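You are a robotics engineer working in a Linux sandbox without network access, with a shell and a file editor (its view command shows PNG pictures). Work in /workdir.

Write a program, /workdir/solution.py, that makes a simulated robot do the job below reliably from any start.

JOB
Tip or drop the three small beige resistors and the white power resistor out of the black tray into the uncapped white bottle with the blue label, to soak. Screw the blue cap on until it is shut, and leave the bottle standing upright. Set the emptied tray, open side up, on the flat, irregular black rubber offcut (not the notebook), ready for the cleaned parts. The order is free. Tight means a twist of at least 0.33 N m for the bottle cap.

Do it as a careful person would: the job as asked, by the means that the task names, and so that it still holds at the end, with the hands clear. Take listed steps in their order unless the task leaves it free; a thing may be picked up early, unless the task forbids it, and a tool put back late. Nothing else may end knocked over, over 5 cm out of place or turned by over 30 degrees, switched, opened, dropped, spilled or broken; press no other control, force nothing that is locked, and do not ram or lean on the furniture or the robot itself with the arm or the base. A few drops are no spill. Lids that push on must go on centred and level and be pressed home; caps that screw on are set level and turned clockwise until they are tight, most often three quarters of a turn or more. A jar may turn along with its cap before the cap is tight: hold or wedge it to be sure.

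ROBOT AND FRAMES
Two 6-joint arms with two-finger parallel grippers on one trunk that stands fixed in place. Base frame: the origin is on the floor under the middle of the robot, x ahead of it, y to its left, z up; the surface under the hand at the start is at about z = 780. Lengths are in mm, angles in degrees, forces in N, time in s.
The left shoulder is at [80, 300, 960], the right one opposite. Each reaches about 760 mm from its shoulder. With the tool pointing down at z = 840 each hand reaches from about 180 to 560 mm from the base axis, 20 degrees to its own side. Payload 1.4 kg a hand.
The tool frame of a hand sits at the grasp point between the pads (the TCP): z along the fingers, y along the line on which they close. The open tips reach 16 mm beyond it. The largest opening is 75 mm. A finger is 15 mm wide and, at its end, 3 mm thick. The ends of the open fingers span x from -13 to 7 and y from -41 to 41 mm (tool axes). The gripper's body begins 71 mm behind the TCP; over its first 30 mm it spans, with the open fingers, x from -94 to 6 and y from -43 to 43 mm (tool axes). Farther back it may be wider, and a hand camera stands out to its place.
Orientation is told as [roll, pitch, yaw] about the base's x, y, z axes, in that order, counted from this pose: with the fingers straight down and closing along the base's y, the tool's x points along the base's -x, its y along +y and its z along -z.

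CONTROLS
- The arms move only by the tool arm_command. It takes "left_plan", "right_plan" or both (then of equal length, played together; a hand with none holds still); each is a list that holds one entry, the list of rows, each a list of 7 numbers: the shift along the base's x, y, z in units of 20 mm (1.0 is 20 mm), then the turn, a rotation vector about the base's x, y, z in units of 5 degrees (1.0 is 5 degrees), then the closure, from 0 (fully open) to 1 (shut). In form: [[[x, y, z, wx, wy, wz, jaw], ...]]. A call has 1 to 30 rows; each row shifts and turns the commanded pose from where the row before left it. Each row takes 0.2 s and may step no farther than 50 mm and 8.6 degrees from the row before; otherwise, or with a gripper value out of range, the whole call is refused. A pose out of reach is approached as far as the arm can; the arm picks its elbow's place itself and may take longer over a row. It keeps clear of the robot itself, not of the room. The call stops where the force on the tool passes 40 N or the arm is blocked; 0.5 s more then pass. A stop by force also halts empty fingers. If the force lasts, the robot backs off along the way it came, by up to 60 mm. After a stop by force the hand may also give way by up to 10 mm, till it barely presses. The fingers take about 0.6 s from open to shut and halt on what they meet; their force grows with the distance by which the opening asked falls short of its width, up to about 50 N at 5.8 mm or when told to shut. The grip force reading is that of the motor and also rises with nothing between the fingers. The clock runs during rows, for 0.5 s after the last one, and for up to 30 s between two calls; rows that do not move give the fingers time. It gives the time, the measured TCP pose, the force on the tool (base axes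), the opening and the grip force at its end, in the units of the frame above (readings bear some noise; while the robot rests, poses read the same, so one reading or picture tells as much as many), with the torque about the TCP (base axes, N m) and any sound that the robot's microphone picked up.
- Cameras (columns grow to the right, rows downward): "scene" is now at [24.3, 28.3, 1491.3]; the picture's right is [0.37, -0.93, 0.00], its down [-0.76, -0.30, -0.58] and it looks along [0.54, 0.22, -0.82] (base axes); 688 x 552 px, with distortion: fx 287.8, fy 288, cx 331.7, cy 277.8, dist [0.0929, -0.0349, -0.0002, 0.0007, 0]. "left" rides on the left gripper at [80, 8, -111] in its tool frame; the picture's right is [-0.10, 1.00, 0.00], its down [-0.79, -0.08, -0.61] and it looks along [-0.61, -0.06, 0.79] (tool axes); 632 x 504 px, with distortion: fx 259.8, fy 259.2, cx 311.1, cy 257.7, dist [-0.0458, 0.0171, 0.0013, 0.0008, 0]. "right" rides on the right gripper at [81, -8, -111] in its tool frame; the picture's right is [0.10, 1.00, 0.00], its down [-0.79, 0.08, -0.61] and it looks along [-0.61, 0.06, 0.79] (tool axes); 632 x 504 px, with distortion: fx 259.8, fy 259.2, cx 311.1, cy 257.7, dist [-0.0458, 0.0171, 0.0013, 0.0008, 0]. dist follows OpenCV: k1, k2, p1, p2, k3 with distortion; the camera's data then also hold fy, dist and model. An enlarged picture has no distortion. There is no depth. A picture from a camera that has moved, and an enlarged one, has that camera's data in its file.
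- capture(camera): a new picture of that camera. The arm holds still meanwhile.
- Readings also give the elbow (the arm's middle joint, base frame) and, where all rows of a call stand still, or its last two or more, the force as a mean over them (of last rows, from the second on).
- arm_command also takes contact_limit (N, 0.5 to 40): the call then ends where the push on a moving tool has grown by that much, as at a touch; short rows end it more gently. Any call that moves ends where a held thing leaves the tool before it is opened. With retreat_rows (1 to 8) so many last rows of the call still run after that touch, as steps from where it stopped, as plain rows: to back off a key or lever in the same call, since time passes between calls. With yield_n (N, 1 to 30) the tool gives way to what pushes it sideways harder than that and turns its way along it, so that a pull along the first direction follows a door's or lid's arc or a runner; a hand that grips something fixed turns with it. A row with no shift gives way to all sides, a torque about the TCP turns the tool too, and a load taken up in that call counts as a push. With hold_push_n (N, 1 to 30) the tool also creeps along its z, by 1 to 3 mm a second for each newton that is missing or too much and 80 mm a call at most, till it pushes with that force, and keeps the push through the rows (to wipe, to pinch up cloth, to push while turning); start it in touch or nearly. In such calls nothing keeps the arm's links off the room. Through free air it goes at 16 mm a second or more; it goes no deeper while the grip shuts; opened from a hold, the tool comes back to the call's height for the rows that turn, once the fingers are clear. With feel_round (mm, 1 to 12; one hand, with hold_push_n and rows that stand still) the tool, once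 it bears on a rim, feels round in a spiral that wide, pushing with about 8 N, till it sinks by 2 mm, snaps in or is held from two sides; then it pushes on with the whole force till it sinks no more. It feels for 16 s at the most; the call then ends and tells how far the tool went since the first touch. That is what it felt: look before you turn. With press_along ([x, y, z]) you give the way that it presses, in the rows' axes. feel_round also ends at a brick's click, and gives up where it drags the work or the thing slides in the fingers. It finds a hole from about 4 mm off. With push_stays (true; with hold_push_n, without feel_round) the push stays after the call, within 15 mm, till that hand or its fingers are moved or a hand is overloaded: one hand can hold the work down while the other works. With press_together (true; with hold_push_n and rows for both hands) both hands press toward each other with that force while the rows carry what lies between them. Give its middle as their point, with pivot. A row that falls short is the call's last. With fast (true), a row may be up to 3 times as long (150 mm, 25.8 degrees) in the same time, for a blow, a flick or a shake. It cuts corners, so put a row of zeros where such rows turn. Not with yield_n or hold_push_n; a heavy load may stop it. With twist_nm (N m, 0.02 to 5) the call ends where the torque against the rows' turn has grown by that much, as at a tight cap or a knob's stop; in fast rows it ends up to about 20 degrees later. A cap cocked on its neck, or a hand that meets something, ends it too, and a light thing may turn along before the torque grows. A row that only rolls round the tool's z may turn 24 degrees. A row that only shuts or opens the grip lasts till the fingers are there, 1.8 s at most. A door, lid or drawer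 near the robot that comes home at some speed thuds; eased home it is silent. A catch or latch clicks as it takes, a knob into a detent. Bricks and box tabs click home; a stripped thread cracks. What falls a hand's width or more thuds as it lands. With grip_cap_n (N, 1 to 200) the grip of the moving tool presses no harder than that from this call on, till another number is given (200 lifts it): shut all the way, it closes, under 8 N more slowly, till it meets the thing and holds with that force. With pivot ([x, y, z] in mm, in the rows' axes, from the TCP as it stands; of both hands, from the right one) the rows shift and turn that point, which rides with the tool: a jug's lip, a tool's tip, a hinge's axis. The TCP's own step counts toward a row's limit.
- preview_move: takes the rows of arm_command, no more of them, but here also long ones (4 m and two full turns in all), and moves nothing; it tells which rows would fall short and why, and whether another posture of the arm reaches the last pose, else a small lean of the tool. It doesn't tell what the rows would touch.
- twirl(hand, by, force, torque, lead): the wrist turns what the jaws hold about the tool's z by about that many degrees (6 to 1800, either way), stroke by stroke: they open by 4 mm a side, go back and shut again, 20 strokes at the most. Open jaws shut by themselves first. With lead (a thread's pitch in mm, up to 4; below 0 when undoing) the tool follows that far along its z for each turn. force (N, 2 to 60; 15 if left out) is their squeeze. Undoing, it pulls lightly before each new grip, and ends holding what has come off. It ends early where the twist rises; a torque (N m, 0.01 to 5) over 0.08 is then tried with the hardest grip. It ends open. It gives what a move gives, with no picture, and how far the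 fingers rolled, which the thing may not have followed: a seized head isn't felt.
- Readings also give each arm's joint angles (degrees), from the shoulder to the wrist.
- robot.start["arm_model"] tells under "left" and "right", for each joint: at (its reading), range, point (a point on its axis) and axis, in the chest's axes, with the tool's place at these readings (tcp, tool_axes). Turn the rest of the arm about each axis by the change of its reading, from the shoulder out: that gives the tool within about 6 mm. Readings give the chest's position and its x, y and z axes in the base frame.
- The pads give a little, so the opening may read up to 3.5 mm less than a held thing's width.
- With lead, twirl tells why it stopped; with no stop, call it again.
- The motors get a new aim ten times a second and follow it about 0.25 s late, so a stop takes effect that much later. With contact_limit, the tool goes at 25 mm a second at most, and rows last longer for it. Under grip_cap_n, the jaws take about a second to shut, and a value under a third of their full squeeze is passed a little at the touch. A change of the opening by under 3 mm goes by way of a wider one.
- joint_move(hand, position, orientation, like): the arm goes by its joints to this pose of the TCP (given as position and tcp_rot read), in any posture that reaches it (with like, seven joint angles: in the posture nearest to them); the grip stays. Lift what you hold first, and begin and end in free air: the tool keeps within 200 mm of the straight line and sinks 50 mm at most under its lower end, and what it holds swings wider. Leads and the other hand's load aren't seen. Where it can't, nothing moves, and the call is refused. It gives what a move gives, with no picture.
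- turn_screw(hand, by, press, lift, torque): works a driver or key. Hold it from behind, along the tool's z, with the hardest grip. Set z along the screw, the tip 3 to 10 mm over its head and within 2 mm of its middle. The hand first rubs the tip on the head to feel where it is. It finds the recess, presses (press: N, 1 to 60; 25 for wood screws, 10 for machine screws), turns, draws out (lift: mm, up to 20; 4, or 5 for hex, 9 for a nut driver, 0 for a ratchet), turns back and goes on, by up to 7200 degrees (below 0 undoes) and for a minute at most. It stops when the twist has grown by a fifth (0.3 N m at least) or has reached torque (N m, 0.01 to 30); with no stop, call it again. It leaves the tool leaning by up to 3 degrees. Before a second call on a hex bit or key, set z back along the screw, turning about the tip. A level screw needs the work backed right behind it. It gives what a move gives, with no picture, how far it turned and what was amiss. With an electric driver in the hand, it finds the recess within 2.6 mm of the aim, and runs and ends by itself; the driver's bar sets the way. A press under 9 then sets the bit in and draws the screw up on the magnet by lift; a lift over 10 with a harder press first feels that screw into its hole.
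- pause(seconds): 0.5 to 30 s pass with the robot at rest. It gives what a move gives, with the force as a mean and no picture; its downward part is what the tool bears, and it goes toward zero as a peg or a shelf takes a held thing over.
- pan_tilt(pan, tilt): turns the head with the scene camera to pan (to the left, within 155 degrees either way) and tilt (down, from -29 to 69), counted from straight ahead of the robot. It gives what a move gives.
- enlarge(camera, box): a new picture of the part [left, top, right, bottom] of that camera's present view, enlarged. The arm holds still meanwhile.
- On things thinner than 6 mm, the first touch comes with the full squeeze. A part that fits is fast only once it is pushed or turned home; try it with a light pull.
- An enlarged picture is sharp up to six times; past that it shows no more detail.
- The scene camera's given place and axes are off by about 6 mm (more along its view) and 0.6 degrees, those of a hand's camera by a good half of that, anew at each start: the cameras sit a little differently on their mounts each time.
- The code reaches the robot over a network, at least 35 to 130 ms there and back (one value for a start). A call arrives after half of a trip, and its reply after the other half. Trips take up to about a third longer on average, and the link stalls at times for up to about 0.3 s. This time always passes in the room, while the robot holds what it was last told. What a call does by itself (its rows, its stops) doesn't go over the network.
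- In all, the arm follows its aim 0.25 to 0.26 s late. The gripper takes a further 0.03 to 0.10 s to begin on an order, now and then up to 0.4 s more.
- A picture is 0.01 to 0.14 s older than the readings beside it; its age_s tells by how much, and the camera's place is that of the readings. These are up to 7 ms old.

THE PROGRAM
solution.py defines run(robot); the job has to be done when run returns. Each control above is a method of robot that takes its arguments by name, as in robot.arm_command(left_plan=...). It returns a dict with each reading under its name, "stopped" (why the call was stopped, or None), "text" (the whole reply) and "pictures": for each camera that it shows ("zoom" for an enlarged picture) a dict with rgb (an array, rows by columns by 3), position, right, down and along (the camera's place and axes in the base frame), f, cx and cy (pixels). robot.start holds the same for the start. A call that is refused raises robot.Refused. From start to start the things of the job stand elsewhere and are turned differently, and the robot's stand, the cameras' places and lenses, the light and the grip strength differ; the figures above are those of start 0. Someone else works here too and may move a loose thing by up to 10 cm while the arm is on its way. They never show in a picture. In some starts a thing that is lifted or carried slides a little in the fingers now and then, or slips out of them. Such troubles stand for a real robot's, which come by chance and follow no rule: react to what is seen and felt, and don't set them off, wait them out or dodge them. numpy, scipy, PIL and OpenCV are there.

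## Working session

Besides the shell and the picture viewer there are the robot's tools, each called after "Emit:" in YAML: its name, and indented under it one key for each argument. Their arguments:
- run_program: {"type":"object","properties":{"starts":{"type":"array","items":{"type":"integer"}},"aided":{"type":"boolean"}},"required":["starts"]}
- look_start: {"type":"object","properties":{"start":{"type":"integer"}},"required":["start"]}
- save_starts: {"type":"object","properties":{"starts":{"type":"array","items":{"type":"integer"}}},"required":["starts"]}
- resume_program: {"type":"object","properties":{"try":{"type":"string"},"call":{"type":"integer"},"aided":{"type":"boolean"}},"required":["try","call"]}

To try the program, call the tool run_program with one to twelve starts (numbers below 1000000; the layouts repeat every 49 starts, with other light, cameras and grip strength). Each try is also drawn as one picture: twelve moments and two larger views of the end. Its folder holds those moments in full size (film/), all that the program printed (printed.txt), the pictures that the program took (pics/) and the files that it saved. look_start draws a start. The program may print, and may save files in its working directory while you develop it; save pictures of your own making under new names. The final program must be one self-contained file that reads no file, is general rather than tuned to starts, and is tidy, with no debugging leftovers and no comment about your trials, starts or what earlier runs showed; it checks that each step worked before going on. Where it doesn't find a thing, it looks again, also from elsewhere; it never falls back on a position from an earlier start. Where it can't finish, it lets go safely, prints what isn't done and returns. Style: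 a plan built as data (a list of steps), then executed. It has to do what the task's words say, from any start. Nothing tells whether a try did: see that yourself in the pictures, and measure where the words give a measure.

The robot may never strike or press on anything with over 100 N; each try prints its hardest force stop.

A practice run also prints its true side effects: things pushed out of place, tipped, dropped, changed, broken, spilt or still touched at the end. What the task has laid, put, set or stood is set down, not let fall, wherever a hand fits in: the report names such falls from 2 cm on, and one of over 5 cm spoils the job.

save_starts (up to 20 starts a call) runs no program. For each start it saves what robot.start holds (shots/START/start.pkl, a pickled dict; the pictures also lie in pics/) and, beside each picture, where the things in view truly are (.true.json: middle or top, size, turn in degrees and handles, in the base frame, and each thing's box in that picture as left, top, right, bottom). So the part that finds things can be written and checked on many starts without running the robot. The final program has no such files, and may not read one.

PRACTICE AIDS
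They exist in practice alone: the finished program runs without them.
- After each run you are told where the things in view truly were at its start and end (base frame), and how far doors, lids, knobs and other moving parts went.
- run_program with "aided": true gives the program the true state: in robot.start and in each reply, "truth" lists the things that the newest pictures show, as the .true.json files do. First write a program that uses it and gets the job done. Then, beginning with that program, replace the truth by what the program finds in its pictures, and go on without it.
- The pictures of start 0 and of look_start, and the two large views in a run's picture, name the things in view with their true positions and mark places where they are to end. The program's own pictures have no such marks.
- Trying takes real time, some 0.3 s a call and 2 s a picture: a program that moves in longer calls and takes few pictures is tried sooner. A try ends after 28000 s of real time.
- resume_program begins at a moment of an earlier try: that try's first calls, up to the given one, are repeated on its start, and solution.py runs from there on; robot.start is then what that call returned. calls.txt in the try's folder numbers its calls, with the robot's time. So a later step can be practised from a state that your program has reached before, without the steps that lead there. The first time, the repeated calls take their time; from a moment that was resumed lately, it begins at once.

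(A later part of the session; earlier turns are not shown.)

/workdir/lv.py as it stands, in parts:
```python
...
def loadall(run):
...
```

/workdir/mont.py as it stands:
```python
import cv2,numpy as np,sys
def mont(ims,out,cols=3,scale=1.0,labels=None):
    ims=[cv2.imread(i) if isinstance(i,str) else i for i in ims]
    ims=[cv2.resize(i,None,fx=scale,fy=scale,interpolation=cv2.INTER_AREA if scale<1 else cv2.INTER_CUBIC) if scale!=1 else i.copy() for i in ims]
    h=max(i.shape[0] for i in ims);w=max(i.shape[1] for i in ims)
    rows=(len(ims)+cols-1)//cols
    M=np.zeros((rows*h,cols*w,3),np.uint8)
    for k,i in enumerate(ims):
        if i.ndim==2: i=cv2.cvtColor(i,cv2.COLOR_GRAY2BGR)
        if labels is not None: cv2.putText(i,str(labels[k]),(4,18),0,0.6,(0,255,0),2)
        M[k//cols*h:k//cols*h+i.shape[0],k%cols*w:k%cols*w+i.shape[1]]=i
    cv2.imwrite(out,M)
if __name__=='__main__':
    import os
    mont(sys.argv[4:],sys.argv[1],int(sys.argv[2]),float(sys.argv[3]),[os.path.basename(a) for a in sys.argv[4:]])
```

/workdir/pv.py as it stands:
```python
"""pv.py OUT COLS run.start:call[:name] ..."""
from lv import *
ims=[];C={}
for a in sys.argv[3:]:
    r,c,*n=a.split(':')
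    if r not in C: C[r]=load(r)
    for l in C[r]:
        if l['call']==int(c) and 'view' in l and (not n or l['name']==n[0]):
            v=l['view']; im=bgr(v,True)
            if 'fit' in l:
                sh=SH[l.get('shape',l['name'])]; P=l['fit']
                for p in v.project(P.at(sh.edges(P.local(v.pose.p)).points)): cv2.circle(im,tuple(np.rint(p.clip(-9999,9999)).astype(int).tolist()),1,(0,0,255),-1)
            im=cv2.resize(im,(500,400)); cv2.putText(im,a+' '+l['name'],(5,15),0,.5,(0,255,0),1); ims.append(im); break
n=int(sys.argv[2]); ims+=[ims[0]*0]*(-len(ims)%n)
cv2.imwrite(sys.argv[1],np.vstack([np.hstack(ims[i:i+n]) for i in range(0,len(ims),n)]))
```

Emit:
run_program:
  starts: [44,93,142,191,240,289,338,387,69,118,59,50]
  aided: true

```text
start 44: the program ran to its end; ended at 756 s after 602 calls; force stops 0; side effects: none; picture: runs/036_start44/film.png
truly, at the start (base frame, mm): alcohol bottle middle [423.0, -49.0, 852.0], turned 163.0 degrees; antistatic rubber offcut middle [277.0, -295.0, 781.0], turned -135.0 degrees; empty antistatic bag middle [299.0, -337.0, 784.0], turned -97.0 degrees; marker pen middle [540.0, -372.0, 789.0], turned -17.0 degrees; nine volt battery middle [310.0, -623.0, 804.0], turned -147.0 degrees; bottle cap middle [516.0, -148.0, 787.0], turned -135.0 degrees; cross screwdriver middle [452.0, -581.0, 795.0], turned -73.0 degrees; pliers middle [531.0, -492.0, 788.0], turned -27.0 degrees; blackened fuse middle [156.0, -721.0, 783.0], turned -35.0 degrees; lithium cell middle [399.0, -728.0, 794.0], turned -131.0 degrees
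truly, at the end (base frame, mm): alcohol bottle middle [420.0, -52.0, 852.0], turned 162.0 degrees; small resistor middle [441.0, -54.0, 788.0], turned -97.0 degrees; power resistor middle [404.0, -50.0, 815.0], turned 175.0 degrees; screw tray middle [277.0, -281.0, 793.0], turned -135.0 degrees; antistatic rubber offcut middle [277.0, -295.0, 781.0], turned -135.0 degrees; circuit board middle [198.0, -820.0, 787.0], turned -141.0 degrees; black test probe middle [-151.0, -830.0, 790.0], turned -132.0 degrees; nine volt battery middle [310.0, -623.0, 804.0], turned -147.0 degrees; red test probe middle [-171.0, -850.0, 790.0], turned -132.0 degrees
truly, parts that move: spray button slides from 0 (shut) to 6 (open) mm: -0 at the start, -0 to -0 on the way, -0 at the end
Done. Both hands felt a twist of at least 0.52 N m on the cap.

start 93: the program ran to its end; ended at 907 s after 702 calls; force stops 0; side effects: none; picture: runs/036_start93/film.png
truly, at the start (base frame, mm): alcohol bottle middle [423.0, -49.0, 852.0], turned 163.0 degrees; antistatic rubber offcut middle [277.0, -295.0, 781.0], turned -135.0 degrees; empty antistatic bag middle [299.0, -337.0, 784.0], turned -97.0 degrees; marker pen middle [540.0, -372.0, 789.0], turned -17.0 degrees; nine volt battery middle [310.0, -623.0, 804.0], turned -147.0 degrees; bottle cap middle [516.0, -148.0, 787.0], turned -135.0 degrees; cross screwdriver middle [452.0, -581.0, 795.0], turned -73.0 degrees; pliers middle [531.0, -492.0, 788.0], turned -27.0 degrees; blackened fuse middle [156.0, -721.0, 783.0], turned -35.0 degrees; lithium cell middle [399.0, -728.0, 794.0], turned -131.0 degrees
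truly, at the end (base frame, mm): alcohol bottle middle [421.0, -50.0, 852.0], turned 162.0 degrees; small resistor middle [437.0, -59.0, 788.0], turned -110.0 degrees; power resistor middle [407.0, -47.0, 814.0], turned 175.0 degrees; screw tray middle [276.0, -281.0, 793.0], turned -135.0 degrees; antistatic rubber offcut middle [277.0, -295.0, 781.0], turned -135.0 degrees; black test probe middle [-151.0, -830.0, 790.0], turned -132.0 degrees; red test probe middle [-171.0, -850.0, 790.0], turned -132.0 degrees; nine volt battery middle [310.0, -623.0, 804.0], turned -147.0 degrees
truly, parts that move: spray button slides from 0 (shut) to 6 (open) mm: -0 at the start, -0 to -0 on the way, -0 at the end
Trying to drop the resistors into the bottle: the small resistor is no longer seen where it was.
Done. Both hands felt a twist of at least 0.54 N m on the cap.

start 142: the program ran to its end; ended at 886 s after 676 calls; force stops 0; side effects: none; picture: runs/036_start142/film.png
truly, at the start (base frame, mm): alcohol bottle middle [423.0, -49.0, 852.0], turned 163.0 degrees; antistatic rubber offcut middle [277.0, -295.0, 781.0], turned -135.0 degrees; empty antistatic bag middle [299.0, -337.0, 784.0], turned -97.0 degrees; marker pen middle [540.0, -372.0, 789.0], turned -17.0 degrees; nine volt battery middle [310.0, -623.0, 804.0], turned -147.0 degrees; bottle cap middle [516.0, -148.0, 787.0], turned -135.0 degrees; cross screwdriver middle [452.0, -581.0, 795.0], turned -73.0 degrees; pliers middle [531.0, -492.0, 788.0], turned -27.0 degrees; blackened fuse middle [156.0, -721.0, 783.0], turned -35.0 degrees; lithium cell middle [399.0, -728.0, 794.0], turned -131.0 degrees
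truly, at the end (base frame, mm): alcohol bottle middle [417.0, -53.0, 852.0], turned 162.0 degrees; small resistor middle [435.0, -60.0, 788.0], turned -112.0 degrees; power resistor middle [403.0, -52.0, 814.0], turned 175.0 degrees; screw tray middle [278.0, -282.0, 794.0], turned -135.0 degrees; antistatic rubber offcut middle [277.0, -295.0, 781.0], turned -135.0 degrees; circuit board middle [198.0, -820.0, 787.0], turned -141.0 degrees; black test probe middle [-151.0, -830.0, 790.0], turned -132.0 degrees; red test probe middle [-171.0, -850.0, 790.0], turned -132.0 degrees; nine volt battery middle [310.0, -623.0, 804.0], turned -147.0 degrees
truly, parts that move: spray button slides from 0 (shut) to 6 (open) mm: -0 at the start, -0 to -0 on the way, -0 at the end
Done. Both hands felt a twist of at least 0.49 N m on the cap.

start 191: the program ran to its end; ended at 910 s after 714 calls; force stops 0; side effects: none; picture: runs/036_start191/film.png
truly, at the start (base frame, mm): alcohol bottle middle [423.0, -49.0, 852.0], turned 163.0 degrees; antistatic rubber offcut middle [277.0, -295.0, 781.0], turned -135.0 degrees; empty antistatic bag middle [299.0, -337.0, 784.0], turned -97.0 degrees; marker pen middle [540.0, -372.0, 789.0], turned -17.0 degrees; nine volt battery middle [310.0, -623.0, 804.0], turned -147.0 degrees; bottle cap middle [516.0, -148.0, 787.0], turned -135.0 degrees; cross screwdriver middle [452.0, -581.0, 795.0], turned -73.0 degrees; pliers middle [531.0, -492.0, 788.0], turned -27.0 degrees; blackened fuse middle [156.0, -721.0, 783.0], turned -35.0 degrees; lithium cell middle [399.0, -728.0, 794.0], turned -131.0 degrees
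truly, at the end (base frame, mm): alcohol bottle middle [419.0, -53.0, 852.0], turned 162.0 degrees; small resistor middle [436.0, -44.0, 796.0], turned -60.0 degrees; power resistor middle [419.0, -52.0, 801.0], turned 168.0 degrees; screw tray middle [275.0, -282.0, 794.0], turned -135.0 degrees; antistatic rubber offcut middle [277.0, -295.0, 781.0], turned -135.0 degrees; black test probe middle [-151.0, -830.0, 790.0], turned -132.0 degrees; red test probe middle [-171.0, -850.0, 790.0], turned -132.0 degrees; nine volt battery middle [310.0, -623.0, 804.0], turned -147.0 degrees
truly, parts that move: spray button slides from 0 (shut) to 6 (open) mm: -0 at the start, -0 to -0 on the way, -0 at the end
Trying to drop the resistors into the bottle: the small resistor is no longer seen where it was.
Done. Both hands felt a twist of at least 0.55 N m on the cap.

start 240: the program ran to its end; ended at 846 s after 672 calls; force stops 0; side effects: none; picture: runs/036_start240/film.png
truly, at the start (base frame, mm): alcohol bottle middle [423.0, -49.0, 852.0], turned 163.0 degrees; antistatic rubber offcut middle [277.0, -295.0, 781.0], turned -135.0 degrees; empty antistatic bag middle [299.0, -337.0, 784.0], turned -97.0 degrees; marker pen middle [540.0, -372.0, 789.0], turned -17.0 degrees; nine volt battery middle [310.0, -623.0, 804.0], turned -147.0 degrees; bottle cap middle [516.0, -148.0, 787.0], turned -135.0 degrees; cross screwdriver middle [452.0, -581.0, 795.0], turned -73.0 degrees; pliers middle [531.0, -492.0, 788.0], turned -27.0 degrees; blackened fuse middle [156.0, -721.0, 783.0], turned -35.0 degrees; lithium cell middle [399.0, -728.0, 794.0], turned -131.0 degrees
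truly, at the end (base frame, mm): alcohol bottle middle [420.0, -49.0, 852.0], turned 163.0 degrees; small resistor middle [405.0, -57.0, 788.0], turned -72.0 degrees; power resistor middle [427.0, -53.0, 811.0], turned -3.0 degrees; screw tray middle [278.0, -282.0, 794.0], turned -135.0 degrees; antistatic rubber offcut middle [277.0, -295.0, 781.0], turned -135.0 degrees; circuit board middle [198.0, -820.0, 787.0], turned -141.0 degrees; black test probe middle [-151.0, -830.0, 790.0], turned -132.0 degrees; red test probe middle [-171.0, -850.0, 790.0], turned -132.0 degrees; nine volt battery middle [310.0, -623.0, 804.0], turned -147.0 degrees
truly, parts that move: spray button slides from 0 (shut) to 6 (open) mm: -0 at the start, -0 to -0 on the way, -0 at the end
Done. Both hands felt a twist of at least 0.47 N m on the cap.

start 289: the program ran to its end; ended at 872 s after 658 calls; force stops 0; side effects: none; picture: runs/036_start289/film.png
truly, at the start (base frame, mm): alcohol bottle middle [423.0, -49.0, 852.0], turned 163.0 degrees; antistatic rubber offcut middle [277.0, -295.0, 781.0], turned -135.0 degrees; empty antistatic bag middle [299.0, -337.0, 784.0], turned -97.0 degrees; marker pen middle [540.0, -372.0, 789.0], turned -17.0 degrees; nine volt battery middle [310.0, -623.0, 804.0], turned -147.0 degrees; bottle cap middle [516.0, -148.0, 787.0], turned -135.0 degrees; cross screwdriver middle [452.0, -581.0, 795.0], turned -73.0 degrees; pliers middle [531.0, -492.0, 788.0], turned -27.0 degrees; blackened fuse middle [156.0, -721.0, 783.0], turned -35.0 degrees; lithium cell middle [399.0, -728.0, 794.0], turned -131.0 degrees
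truly, at the end (base frame, mm): alcohol bottle middle [421.0, -51.0, 852.0], turned 162.0 degrees; small resistor middle [436.0, -50.0, 788.0], turned -68.0 degrees; power resistor middle [410.0, -58.0, 813.0], turned -166.0 degrees; screw tray middle [277.0, -281.0, 794.0], turned -135.0 degrees; antistatic rubber offcut middle [277.0, -295.0, 781.0], turned -135.0 degrees; circuit board middle [198.0, -820.0, 787.0], turned -141.0 degrees; black test probe middle [-151.0, -830.0, 790.0], turned -132.0 degrees; red test probe middle [-171.0, -850.0, 790.0], turned -132.0 degrees; nine volt battery middle [310.0, -623.0, 804.0], turned -147.0 degrees
truly, parts that move: spray button slides from 0 (shut) to 6 (open) mm: -0 at the start, -0 to -0 on the way, -0 at the end
Done. Both hands felt a twist of at least 0.51 N m on the cap.

start 338: the program ran to its end; ended at 875 s after 671 calls; force stops 0; side effects: none; picture: runs/036_start338/film.png
truly, at the start (base frame, mm): alcohol bottle middle [423.0, -49.0, 852.0], turned 163.0 degrees; antistatic rubber offcut middle [277.0, -295.0, 781.0], turned -135.0 degrees; empty antistatic bag middle [299.0, -337.0, 784.0], turned -97.0 degrees; marker pen middle [540.0, -372.0, 789.0], turned -17.0 degrees; nine volt battery middle [310.0, -623.0, 804.0], turned -147.0 degrees; bottle cap middle [516.0, -148.0, 787.0], turned -135.0 degrees; cross screwdriver middle [452.0, -581.0, 795.0], turned -73.0 degrees; pliers middle [531.0, -492.0, 788.0], turned -27.0 degrees; blackened fuse middle [156.0, -721.0, 783.0], turned -35.0 degrees; lithium cell middle [399.0, -728.0, 794.0], turned -131.0 degrees
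truly, at the end (base frame, mm): alcohol bottle middle [420.0, -53.0, 852.0], turned 162.0 degrees; small resistor middle [436.0, -64.0, 788.0], turned -120.0 degrees; power resistor middle [419.0, -52.0, 801.0], turned -159.0 degrees; screw tray middle [276.0, -282.0, 794.0], turned -135.0 degrees; antistatic rubber offcut middle [277.0, -295.0, 781.0], turned -135.0 degrees; black test probe middle [-151.0, -830.0, 790.0], turned -132.0 degrees; red test probe middle [-171.0, -850.0, 790.0], turned -132.0 degrees; nine volt battery middle [310.0, -623.0, 804.0], turned -147.0 degrees
truly, parts that move: spray button slides from 0 (shut) to 6 (open) mm: -0 at the start, -0 to -0 on the way, -0 at the end
Done. Both hands felt a twist of at least 0.55 N m on the cap.

start 387: the program ran to its end; ended at 895 s after 649 calls; force stops 0; side effects: none; picture: runs/036_start387/film.png
truly, at the start (base frame, mm): alcohol bottle middle [423.0, -49.0, 852.0], turned 163.0 degrees; antistatic rubber offcut middle [277.0, -295.0, 781.0], turned -135.0 degrees; empty antistatic bag middle [299.0, -337.0, 784.0], turned -97.0 degrees; marker pen middle [540.0, -372.0, 789.0], turned -17.0 degrees; nine volt battery middle [310.0, -623.0, 804.0], turned -147.0 degrees; bottle cap middle [516.0, -148.0, 787.0], turned -135.0 degrees; cross screwdriver middle [452.0, -581.0, 795.0], turned -73.0 degrees; pliers middle [531.0, -492.0, 788.0], turned -27.0 degrees; blackened fuse middle [156.0, -721.0, 783.0], turned -35.0 degrees; lithium cell middle [399.0, -728.0, 794.0], turned -131.0 degrees
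truly, at the end (base frame, mm): alcohol bottle middle [421.0, -51.0, 852.0], turned 163.0 degrees; small resistor middle [428.0, -50.0, 794.0], turned -105.0 degrees; power resistor middle [409.0, -49.0, 813.0], turned 175.0 degrees; screw tray middle [278.0, -282.0, 794.0], turned -135.0 degrees; antistatic rubber offcut middle [277.0, -295.0, 781.0], turned -135.0 degrees; circuit board middle [198.0, -820.0, 787.0], turned -141.0 degrees; black test probe middle [-151.0, -830.0, 790.0], turned -132.0 degrees; nine volt battery middle [310.0, -623.0, 804.0], turned -147.0 degrees; red test probe middle [-171.0, -850.0, 790.0], turned -132.0 degrees
truly, parts that move: spray button slides from 0 (shut) to 6 (open) mm: -0 at the start, -0 to -0 on the way, -0 at the end
Done. Both hands felt a twist of at least 0.57 N m on the cap.

start 69: the program ran to its end; ended at 640 s after 516 calls; force stops 0; side effects: none; picture: runs/036_start69/film.png
truly, at the start (base frame, mm): small resistor middle [176.0, -532.0, 788.0], turned -79.0 degrees; alcohol bottle middle [441.0, -82.0, 852.0], turned -123.0 degrees; small resistor middle [201.0, -527.0, 788.0], turned -79.0 degrees; small resistor middle [250.0, -517.0, 788.0], turned -79.0 degrees; power resistor middle [226.0, -522.0, 789.0], turned -79.0 degrees; screw tray middle [221.0, -523.0, 788.0], turned -79.0 degrees; antistatic rubber offcut middle [300.0, -343.0, 781.0], turned -135.0 degrees; nine volt battery middle [333.0, -671.0, 804.0], turned -147.0 degrees; blackened fuse middle [120.0, -827.0, 783.0], turned -35.0 degrees; lithium cell middle [364.0, -834.0, 794.0], turned -131.0 degrees; lithium cell middle [348.0, -853.0, 794.0], turned -131.0 degrees; cell tray middle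 [339.0, -863.0, 788.0], turned -131.0 degrees; cross screwdriver middle [474.0, -629.0, 795.0], turned -73.0 degrees; empty antistatic bag middle [321.0, -385.0, 784.0], turned -97.0 degrees; circuit board middle [163.0, -926.0, 787.0], turned -141.0 degrees; pliers middle [553.0, -540.0, 788.0], turned -27.0 degrees
truly, at the end (base frame, mm): small resistor middle [427.0, -80.0, 799.0], turned -15.0 degrees; alcohol bottle middle [439.0, -83.0, 852.0], turned -124.0 degrees; small resistor middle [433.0, -73.0, 793.0], turned -28.0 degrees; small resistor middle [453.0, -84.0, 788.0], turned -61.0 degrees; power resistor middle [434.0, -97.0, 814.0], turned -117.0 degrees; screw tray middle [298.0, -332.0, 794.0], turned 43.0 degrees; antistatic rubber offcut middle [300.0, -343.0, 781.0], turned -135.0 degrees
truly, parts that move: spray button slides from 0 (shut) to 6 (open) mm: -0 at the start, -0 to -0 on the way, -0 at the end
Done. Both hands felt a twist of at least 0.52 N m on the cap.

start 118: the program ran to its end; ended at 576 s after 465 calls; force stops 0; side effects: none; picture: runs/036_start118/film.png
truly, at the start (base frame, mm): small resistor middle [176.0, -532.0, 788.0], turned -79.0 degrees; alcohol bottle middle [441.0, -82.0, 852.0], turned -123.0 degrees; small resistor middle [201.0, -527.0, 788.0], turned -79.0 degrees; small resistor middle [250.0, -517.0, 788.0], turned -79.0 degrees; power resistor middle [226.0, -522.0, 789.0], turned -79.0 degrees; screw tray middle [221.0, -523.0, 788.0], turned -79.0 degrees; antistatic rubber offcut middle [300.0, -343.0, 781.0], turned -135.0 degrees; nine volt battery middle [333.0, -671.0, 804.0], turned -147.0 degrees; blackened fuse middle [120.0, -827.0, 783.0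], turned -35.0 degrees; lithium cell middle [364.0, -834.0, 794.0], turned -131.0 degrees; lithium cell middle [348.0, -853.0, 794.0], turned -131.0 degrees; cell tray middle [339.0, -863.0, 788.0], turned -131.0 degrees; cross screwdriver middle [474.0, -629.0, 795.0], turned -73.0 degrees; empty antistatic bag middle [321.0, -385.0, 784.0], turned -97.0 degrees; glass fuse middle [57.0, -905.0, 783.0], turned -65.0 degrees; pliers middle [553.0, -540.0, 788.0], turned -27.0 degrees
truly, at the end (base frame, mm): small resistor middle [445.0, -78.0, 788.0], turned -6.0 degrees; alcohol bottle middle [440.0, -84.0, 852.0], turned -124.0 degrees; small resistor middle [444.0, -75.0, 797.0], turned -46.0 degrees; small resistor middle [451.0, -67.0, 794.0], turned -33.0 degrees; power resistor middle [438.0, -97.0, 813.0], turned -119.0 degrees; screw tray middle [301.0, -331.0, 794.0], turned 45.0 degrees; antistatic rubber offcut middle [300.0, -343.0, 781.0], turned -135.0 degrees
truly, parts that move: spray button slides from 0 (shut) to 6 (open) mm: -0 at the start, -0 to -0 on the way, -0 at the end
Trying to drop the resistors into the bottle: the small resistor is no longer seen where it was.
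Done. Both hands felt a twist of at least 0.55 N m on the cap.

start 59: the program ran to its end; ended at 749 s after 575 calls; force stops 0; side effects: none; picture: runs/036_start59/film.png
truly, at the start (base frame, mm): small resistor middle [198.0, -396.0, 788.0], turned -82.0 degrees; alcohol bottle middle [513.0, -100.0, 852.0], turned -2.0 degrees; small resistor middle [223.0, -392.0, 788.0], turned -82.0 degrees; small resistor middle [272.0, -385.0, 788.0], turned -82.0 degrees; power resistor middle [247.0, -389.0, 789.0], turned -82.0 degrees; screw tray middle [243.0, -390.0, 788.0], turned -82.0 degrees; antistatic rubber offcut middle [350.0, -222.0, 781.0], turned -135.0 degrees; empty antistatic bag middle [372.0, -265.0, 784.0], turned -97.0 degrees; bottle cap middle [481.0, -184.0, 787.0], turned -135.0 degrees; marker pen middle [613.0, -299.0, 789.0], turned -17.0 degrees; cross screwdriver middle [525.0, -508.0, 795.0], turned -73.0 degrees; nine volt battery middle [383.0, -550.0, 804.0], turned -147.0 degrees; insulating tape middle [574.0, -670.0, 789.0], turned -135.0 degrees; notebook middle [800.0, -218.0, 786.0], turned -122.0 degrees
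truly, at the end (base frame, mm): small resistor middle [515.0, -75.0, 788.0], turned -68.0 degrees; alcohol bottle middle [503.0, -79.0, 852.0], turned -3.0 degrees; small resistor middle [491.0, -86.0, 788.0], turned -84.0 degrees; small resistor middle [518.0, -66.0, 797.0], turned -49.0 degrees; power resistor middle [500.0, -80.0, 801.0], turned -93.0 degrees; screw tray middle [351.0, -205.0, 793.0], turned -134.0 degrees; antistatic rubber offcut middle [350.0, -222.0, 781.0], turned -135.0 degrees; circuit board middle [163.0, -856.0, 787.0], turned -141.0 degrees
truly, parts that move: spray button slides from 0 (shut) to 6 (open) mm: -0 at the start, -0 to -0 on the way, -0 at the end
Done. Both hands felt a twist of at least 0.58 N m on the cap.

start 50: the program ran to its end; ended at 703 s after 528 calls; force stops 0; side effects: none; picture: runs/036_start50/film.png
truly, at the start (base frame, mm): small resistor middle [423.0, -436.0, 788.0], turned 70.0 degrees; alcohol bottle middle [584.0, 4.0, 852.0], turned -153.0 degrees; small resistor middle [400.0, -428.0, 788.0], turned 70.0 degrees; small resistor middle [353.0, -410.0, 788.0], turned 70.0 degrees; power resistor middle [376.0, -419.0, 789.0], turned 70.0 degrees; screw tray middle [381.0, -421.0, 788.0], turned 70.0 degrees; antistatic rubber offcut middle [420.0, -223.0, 781.0], turned -135.0 degrees; blackened fuse middle [191.0, -757.0, 783.0], turned -35.0 degrees; glass fuse middle [127.0, -834.0, 783.0], turned -65.0 degrees; circuit board middle [233.0, -856.0, 787.0], turned -141.0 degrees; lithium cell middle [418.0, -783.0, 794.0], turned -131.0 degrees; cell tray middle [410.0, -792.0, 788.0], turned -131.0 degrees; nine volt battery middle [453.0, -551.0, 804.0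], turned -147.0 degrees; lithium cell middle [435.0, -764.0, 794.0], turned -131.0 degrees; black test probe middle [-115.0, -865.0, 790.0], turned -132.0 degrees; circuit board middle [57.0, -1047.0, 789.0], turned -141.0 degrees
truly, at the end (base frame, mm): alcohol bottle middle [567.0, 0.0, 852.0], turned -153.0 degrees; screw tray middle [420.0, -210.0, 794.0], turned 45.0 degrees; antistatic rubber offcut middle [420.0, -223.0, 781.0], turned -135.0 degrees
truly, parts that move: spray button slides from 0 (shut) to 6 (open) mm: -0 at the start, -0 to -0 on the way, -0 at the end
Trying to drop the resistors into the bottle: the small resistor is no longer seen where it was.
Done. Both hands felt a twist of at least 0.50 N m on the cap.
```

```bash
cd /workdir && python - <<'E'
from lv import *
import re
for s in (93,191,118,50):
    c=[int(re.match(r'\[(\d+)',l).group(1)) for l in open(f'runs/036_start{s}/say.txt') if 'FAILED' in l][0]
    G=loadall(f'36.{s}')['log']
    def T(i): return sorted(tuple(int(c) for c in t['centre'][:2]) for t in G[i][2].get('truth',[]) if 'resistor' in t['name'] and t['centre'][1]<-300), [t['centre'][:2] for t in G[i][2].get('truth',[]) if t['name']=='screw tray']
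    print(s,c,next(T(i) for i in range(c-12,c-1) if T(i)[0]),'->',T(c-2))
E
grep -h "LOOSE \[\]" runs/036_*/say.txt | cut -d' ' -f2- | sort | uniq -c
python strip.py solution.py && python lint.py solution.py; wc -l solution.py; md5sum solution.py; diff old/solution_final1.py solution.py; ls runs | sed 's/.*start//' | sort -n | uniq | tail -3
```

```text
93 356 ([(111, -472)], [[140.0, -508.0]]) -> ([(111, -472)], [[140.0, -508.0]])
191 293 ([(127, -491), (158, -530)], [[140.0, -507.0]]) -> ([(138, -520), (158, -530)], [[140.0, -507.0]])
118 206 ([(201, -527)], [[221.0, -523.0]]) -> ([(229, -515)], [[221.0, -523.0]])
50 238 ([(397, -426)], [[377.0, -419.0]]) -> ([(345, -400)], [[377.0, -419.0]])
     12 LOOSE [] 4
2147 lines; longest 120 ; over 120: 0
unused def run 2124
unused local edges eye 622
undefined set()
2147 solution.py
62ce8ae1e9f6308781262b52f091b0ea  solution.py
277a278,282
> def behind_arms(points, margin=0.0):
>     """Whether the parked arms hide these points of the bench from the head."""
>     return (points[..., 0] < 175 + margin) & (abs(points[..., 1]) > 440 - margin)
> 
> 
404c409,411
<         self.near_top = morph(self.top, cv2.MORPH_DILATE, 30)
---
>         off_top = cv2.distanceTransform(np.uint8(~self.top), cv2.DIST_L2, 5)
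>         self.near_top = off_top <= 30
>         self.blind = behind_arms(level_grid(self.LOW, self.SHAPE, BENCH_Z), 60) & (off_top < 200)
760c767
< def dark_guesses(view, shape, period, bench):
---
> def dark_guesses(view, shape, period, bench, ground):
764c771
<     valid = view.sees(grid) & bench.read(bench.top, grid)
---
>     valid = view.sees(grid) & bench.read(ground, grid)
851c858,859
< def guesses_for(shape, view, bench):
---
> def guesses_for(shape, view, bench, from_hand):
>     blind = bench.blind & from_hand
855,856c863,864
<         guesses = dark_guesses(view, shape, 180 if shape is TRAY else 360, bench)
<     return [guess for guess in guesses if bench.read(bench.near_top, guess.p)]
---
>         guesses = dark_guesses(view, shape, 180 if shape is TRAY else 360, bench, bench.top | blind)
>     return [guess for guess in guesses if bench.read(bench.near_top | blind, guess.p)]
1046a1055,1063
>     def lift_off(self, height):
>         """Raises the hand; an arm that is folded against the robot's body has to reach out first."""
>         try:
>             self.go(self.pose().raised(height))
>         except Failed:
>             out = toward(bearing(self.aim.p - arm_base(self.name)))
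>             self.must_play([self.aim.moved(far * out + high * UP) for far, high in [(25, 0), (55, 10), (80, 30)]])
>             self.go(self.pose().raised(height))
> 
1277,1278c1294,1295
<     def guesses_in(self, view, name):
<         guesses = guesses_for(self.shapes[name], view, self.bench)
---
>     def guesses_in(self, view, name, camera):
>         guesses = guesses_for(self.shapes[name], view, self.bench, from_hand=camera != "scene")
1286c1303
<         guesses = self.guesses_in(view, name)
---
>         guesses = self.guesses_in(view, name, camera)
1294c1311
<             yield from self.guesses_in(self.close_view(camera, self.last_place(name).p + ring(280, 0)), name)
---
>             yield from self.guesses_in(self.close_view(camera, self.last_place(name).p + ring(280, 0)), name, camera)
1315,1318c1332,1340
<     def overlooks(self, arm, target):
<         """The high pose right over the target, if the arm reaches it."""
<         pose = Pose([*target[:2], BENCH_Z + 200], tool(bearing(target - arm_base(arm.name)), 10))
<         return [pose] if arm.slack(pose) > 8 else []
---
>     def vantage_points(self, arm, target):
>         """The lookouts, with poses right over the target and over the bench that the head can't see behind the arm."""
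>         base, aside = arm_base(arm.name), 72 * SIDE[arm.name]
>         above = Pose([*target[:2], BENCH_Z + 200], tool(bearing(target - base), 10))
>         poses = [above] * bool(arm.slack(above) > 8 and apart(target, base) > 200) + self.lookouts(arm, target)
>         corner = Pose(base + 250 * toward(aside) + 20 * UP, tool(aside))
>         if self.bench.read(self.bench.blind, corner.p):
>             poses.insert(0 if behind_arms(target) else len(poses), corner)
>         return poses
1325c1347
<             for lookout in self.overlooks(arm, target) + self.lookouts(arm, target):
---
>             for lookout in self.vantage_points(arm, target):
1348c1370
<                 arm.go(arm.pose().raised(95))
---
>                 arm.lift_off(95)
1355c1377
<         """Maps the bench; the tray's known size tells how far the head camera's height is off."""
---
>         """Maps the bench; the known size of the tray or the offcut tells how far the head camera's height is off."""
1363,1366c1385,1389
<         tray = self.spot("scene", "tray", free_height=20)
<         if tray:
<             error = tray.p[2] - BENCH_Z
<             self.head_error, self.places["tray"] = self.head_error + error, tray.raised(-error)
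---
>         gauge = self.spot("scene", "tray", free_height=20) or self.spot("scene", "offcut", free_height=20)
>         if gauge:
>             error = gauge.p[2] - BENCH_Z
>             self.head_error += error
>             self.places = {name: pose.raised(-error) for name, pose in self.places.items()}
1459a1483,1486
> def fingertips(grip, opening):
>     return grip.at([[x, side * (opening / 2 + y), 12] for x in (-10, -2, 6) for y in (-4, 4) for side in (-1, 1)])
> 
> 
1462c1489
<     tips = grip.at([[x, side * (opening / 2 + y), 12] for x in (-10, -2, 6) for y in (-4, 4) for side in (-1, 1)])
---
>     tips = fingertips(grip, opening)
1467a1495,1502
> def clears_plate(thing, goal):
>     """Whether a thing carried straight to the goal gets no farther under the robot's plate than at either end."""
>     rim = silhouette(thing.shape.corners, 1e4 * UP, 10, ANY).points
>     way = np.array([thing.pose.part_way(goal, share).at(rim) for share in np.linspace(0, 1, 21)])
>     under = (PLATE_HALF + 5 - abs(way - PLATE_MIDDLE))[..., :2].min(-1).clip(0).sum(-1)
>     return under.max() <= max(under[0], under[-1]) + 5
> 
> 
1544c1579
<     choices = []
---
>     goals, choices = [goal for goal in goals if clears_plate(thing, goal)], []
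1550c1585,1586
<                 effort = 0.15 * lean_of(grip) + 0.08 * np.linalg.norm(grip.p[:2]) + 0.01 * abs(pose.way_to(goal)[5])
---
>                 sag = (0.08 + 0.1 * len(resistors)) * np.linalg.norm(grip.p[:2])
>                 effort = 0.15 * lean_of(grip) + sag + 0.01 * abs(pose.way_to(goal)[5])
1594c1630
<         if crowding(goal, 12) == 0:
---
>         if crowding(goal, 12) == 0 and clears_plate(thing, goal):
1710c1746,1748
<     return resistors_in(cell.close_view(camera, surroundings(TRAY, tray, 10)), tray) if tray else []
---
>     if not tray or (camera == "scene" and behind_arms(tray.p)):
>         return []
>     return resistors_in(cell.close_view(camera, surroundings(TRAY, tray, 10)), tray)
1775a1814,1822
> def room_beside(cell, resistor, grip):
>     """How far the fingertips, opened for a resistor, stay from the other ones and from the tray's walls."""
>     opening = HOLDS[resistor.shape].opening
>     points = cell.places["tray"].local(np.vstack([resistor.pose.p, fingertips(grip, opening)]))
>     middle, *tips = (abs(points[:, :2]) - TRAY_HALF + TRAY_WALL / 2).max(1)
>     others = [each for each in cell.loose if each is not resistor]
>     return min(finger_room(grip, opening, others), min(np.sign(middle) * np.array(tips)) - TRAY_WALL / 2)
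> 
> 
1814,1817c1861,1864
<         others = [each for each in cell.loose if each is not resistor]
<         for merit, arm, grip in picks(cell, resistor):
<             room = finger_room(resistor.pose @ grip, HOLDS[resistor.shape].opening, others)
<             choices.append((merit + 4 * min(room, 4), resistor, arm, grip))
---
>         for (merit, arm, centred), aside in product(picks(cell, resistor), (0, -3, 3)):
>             grip = centred.moved([0, aside, 0])
>             room = room_beside(cell, resistor, resistor.pose @ grip)
>             choices.append((merit + 4 * min(room, 4) - 2 * abs(aside), resistor, arm, grip))
2007a2055,2060
>     seats = [Pose(seat.p, about(2, seat.yaw + yaw)) for yaw in (0, 180)]
> 
>     def is_on_the_way(stop):
>         nearer = apart(stop.p, WORK_MIDDLE) < apart(tray.pose.p, WORK_MIDDLE) - 40
>         return nearer and any(clears_plate(Thing(TRAY, stop), each) for each in seats)
> 
2010,2011c2063,2064
<     elif not carry(cell, tray, [Pose(seat.p, about(2, seat.yaw + yaw)) for yaw in (0, 180)]):
<         relocate(cell, tray, lambda goal: apart(goal.p, WORK_MIDDLE) < apart(tray.pose.p, WORK_MIDDLE) - 40)
---
>     elif not carry(cell, tray, seats):
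>         relocate(cell, tray, is_on_the_way)
387
412
415
```

```bash
cd /workdir && cp solution.py old/solution_final2.py && cp -r src old/src_final2; awk -F'[][]' '$2>=346 && $2<=382' runs/036_start93/say.txt | cut -c1-170 | grep -v "route\|dark\|examine scene\|match"; python pv.py v/a.png 3 36.93:355 36.93:356; python - <<'E'
from lv import *
G=loadall('36.93')['log']
for i in range(340,360): print(i+1,G[i][0],G[i][2].get('right_position'),[(t['centre'],t['yaw']) for t in G[i][2].get('truth',[]) if 'resistor' in t['name'] and t['centre'][1]<-300])
E
```

```text
[347] found bottle <[411.6 -51.5 780. ] x[1.0, 0.0, 0.0] z[0.0, 0.0, 1.0]>
[347] PICK right 7.0 <[ 5.   1.6 14. ] x[-1.0, 0.0, 0.0] z[0.0, -0.12, -0.99]>
[351]    fix right [ 1.2  0.8 -2.5 -0.7 -0.2 -0.4]
[352]    examine right small resistor [ 1.5  1.9  0.  -0.1 -0.1 -0.5] 0.97
[353]    go [0.4 0.3 0.9 0.4 0.1 0.2]
[353]    settle [0.4 0.3 0.9 0.4 0.1 0.2]
[355]    fix right [  7.1   1.  -15.8  -0.9  -4.1   1.3]
[356]    examine right small resistor [ 1.1  2.5 -0.   0.   0.  -1.1] 0.22
[356] FAILED the small resistor is no longer seen where it was
[371]    fix right [-3.  -2.   5.4  0.5  1.2 -0.3]
[372]    examine right tray [ 0.4 -1.6 -0.   0.1  0.1  3.2] 0.83
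[373] found tray <[ 126.4 -509.6  780. ] x[-0.63, 0.78, 0.0] z[0.0, -0.0, 1.0]>
[375] found bottle <[411.5 -51.6 780. ] x[1.0, 0.0, 0.0] z[0.0, 0.0, 1.0]>
[378]    fix right [ 0.1  0.6  0.7 -0.1  0.1 -0. ]
[379]    examine right tray [ 0.4 -1.4  0.2  0.1  0.1  3.2] 0.81
[380]    resistor small resistor 1.0 Fit(pose=<[  97.7 -474.3  788.9] x[-0.77, -0.63, -0.0] z[0.0, -0.0, 1.0]>, support=np.float64(1.0))
[381] LOOSE [array([  97.7, -474.3,  788.9])] 3
[381] 12:27:18 105 ACT drop the resistors into the bottle
341 pause [147.0, -548.1, 985.5] [([111.0, -472.0, 788.0], -141.0)]
342 capture None [([111.0, -472.0, 788.0], -141.0)]
343 enlarge None [([111.0, -472.0, 788.0], -141.0)]
344 enlarge None [([111.0, -472.0, 788.0], -141.0)]
345 arm_command [25.7, -690.3, 1160.9] [([111.0, -472.0, 788.0], -141.0)]
346 capture None [([111.0, -472.0, 788.0], -141.0)]
347 enlarge None [([111.0, -472.0, 788.0], -141.0)]
348 arm_command [25.6, -690.3, 1160.8] [([111.0, -472.0, 788.0], -141.0)]
349 arm_command [99.2, -495.3, 847.8] [([111.0, -472.0, 788.0], -141.0)]
350 pause [99.1, -495.1, 847.8] [([111.0, -472.0, 788.0], -141.0)]
351 capture None [([111.0, -472.0, 788.0], -141.0)]
352 enlarge None [([111.0, -472.0, 788.0], -141.0)]
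353 arm_command [99.7, -492.3, 819.1] [([111.0, -472.0, 788.0], -141.0)]
354 pause [99.6, -492.1, 819.1] [([111.0, -472.0, 788.0], -141.0)]
355 capture None [([111.0, -472.0, 788.0], -141.0)]
356 enlarge None [([111.0, -472.0, 788.0], -141.0)]
357 arm_command [99.7, -492.0, 819.0] [([111.0, -472.0, 788.0], -141.0)]
358 arm_command [101.3, -492.9, 859.7] [([111.0, -472.0, 788.0], -141.0)]
359 arm_command [26.7, -691.1, 1160.6] [([111.0, -472.0, 788.0], -141.0)]
360 capture None [([111.0, -472.0, 788.0], -141.0)]
```

View /workdir/v/a.png

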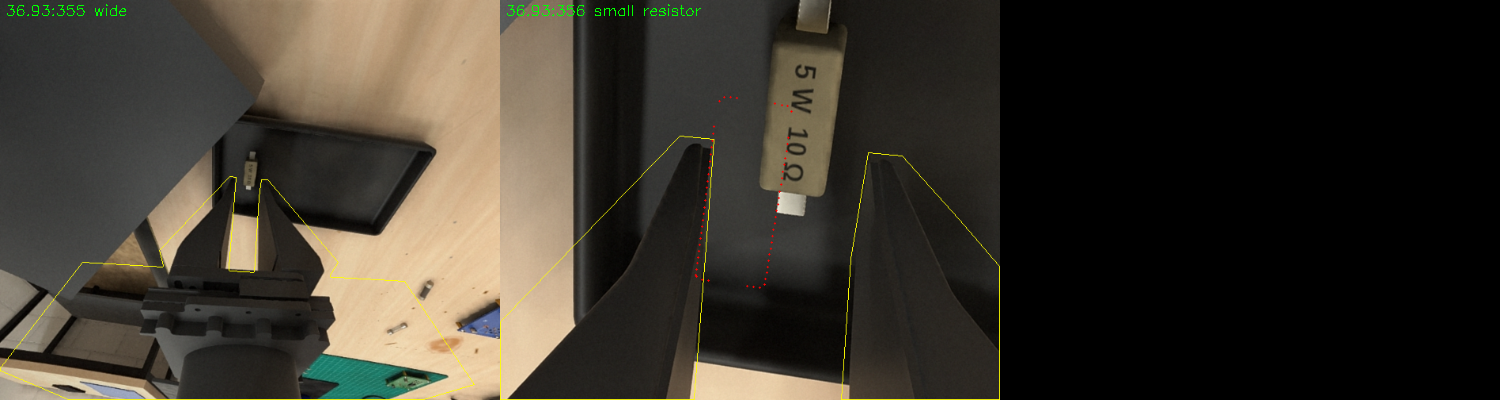

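```bash
cd /workdir && md5sum solution.py && python lint.py solution.py; wc -l solution.py
```

```text
62ce8ae1e9f6308781262b52f091b0ea  solution.py
unused def run 2124
unused local edges eye 622
undefined set()
2147 solution.py
```

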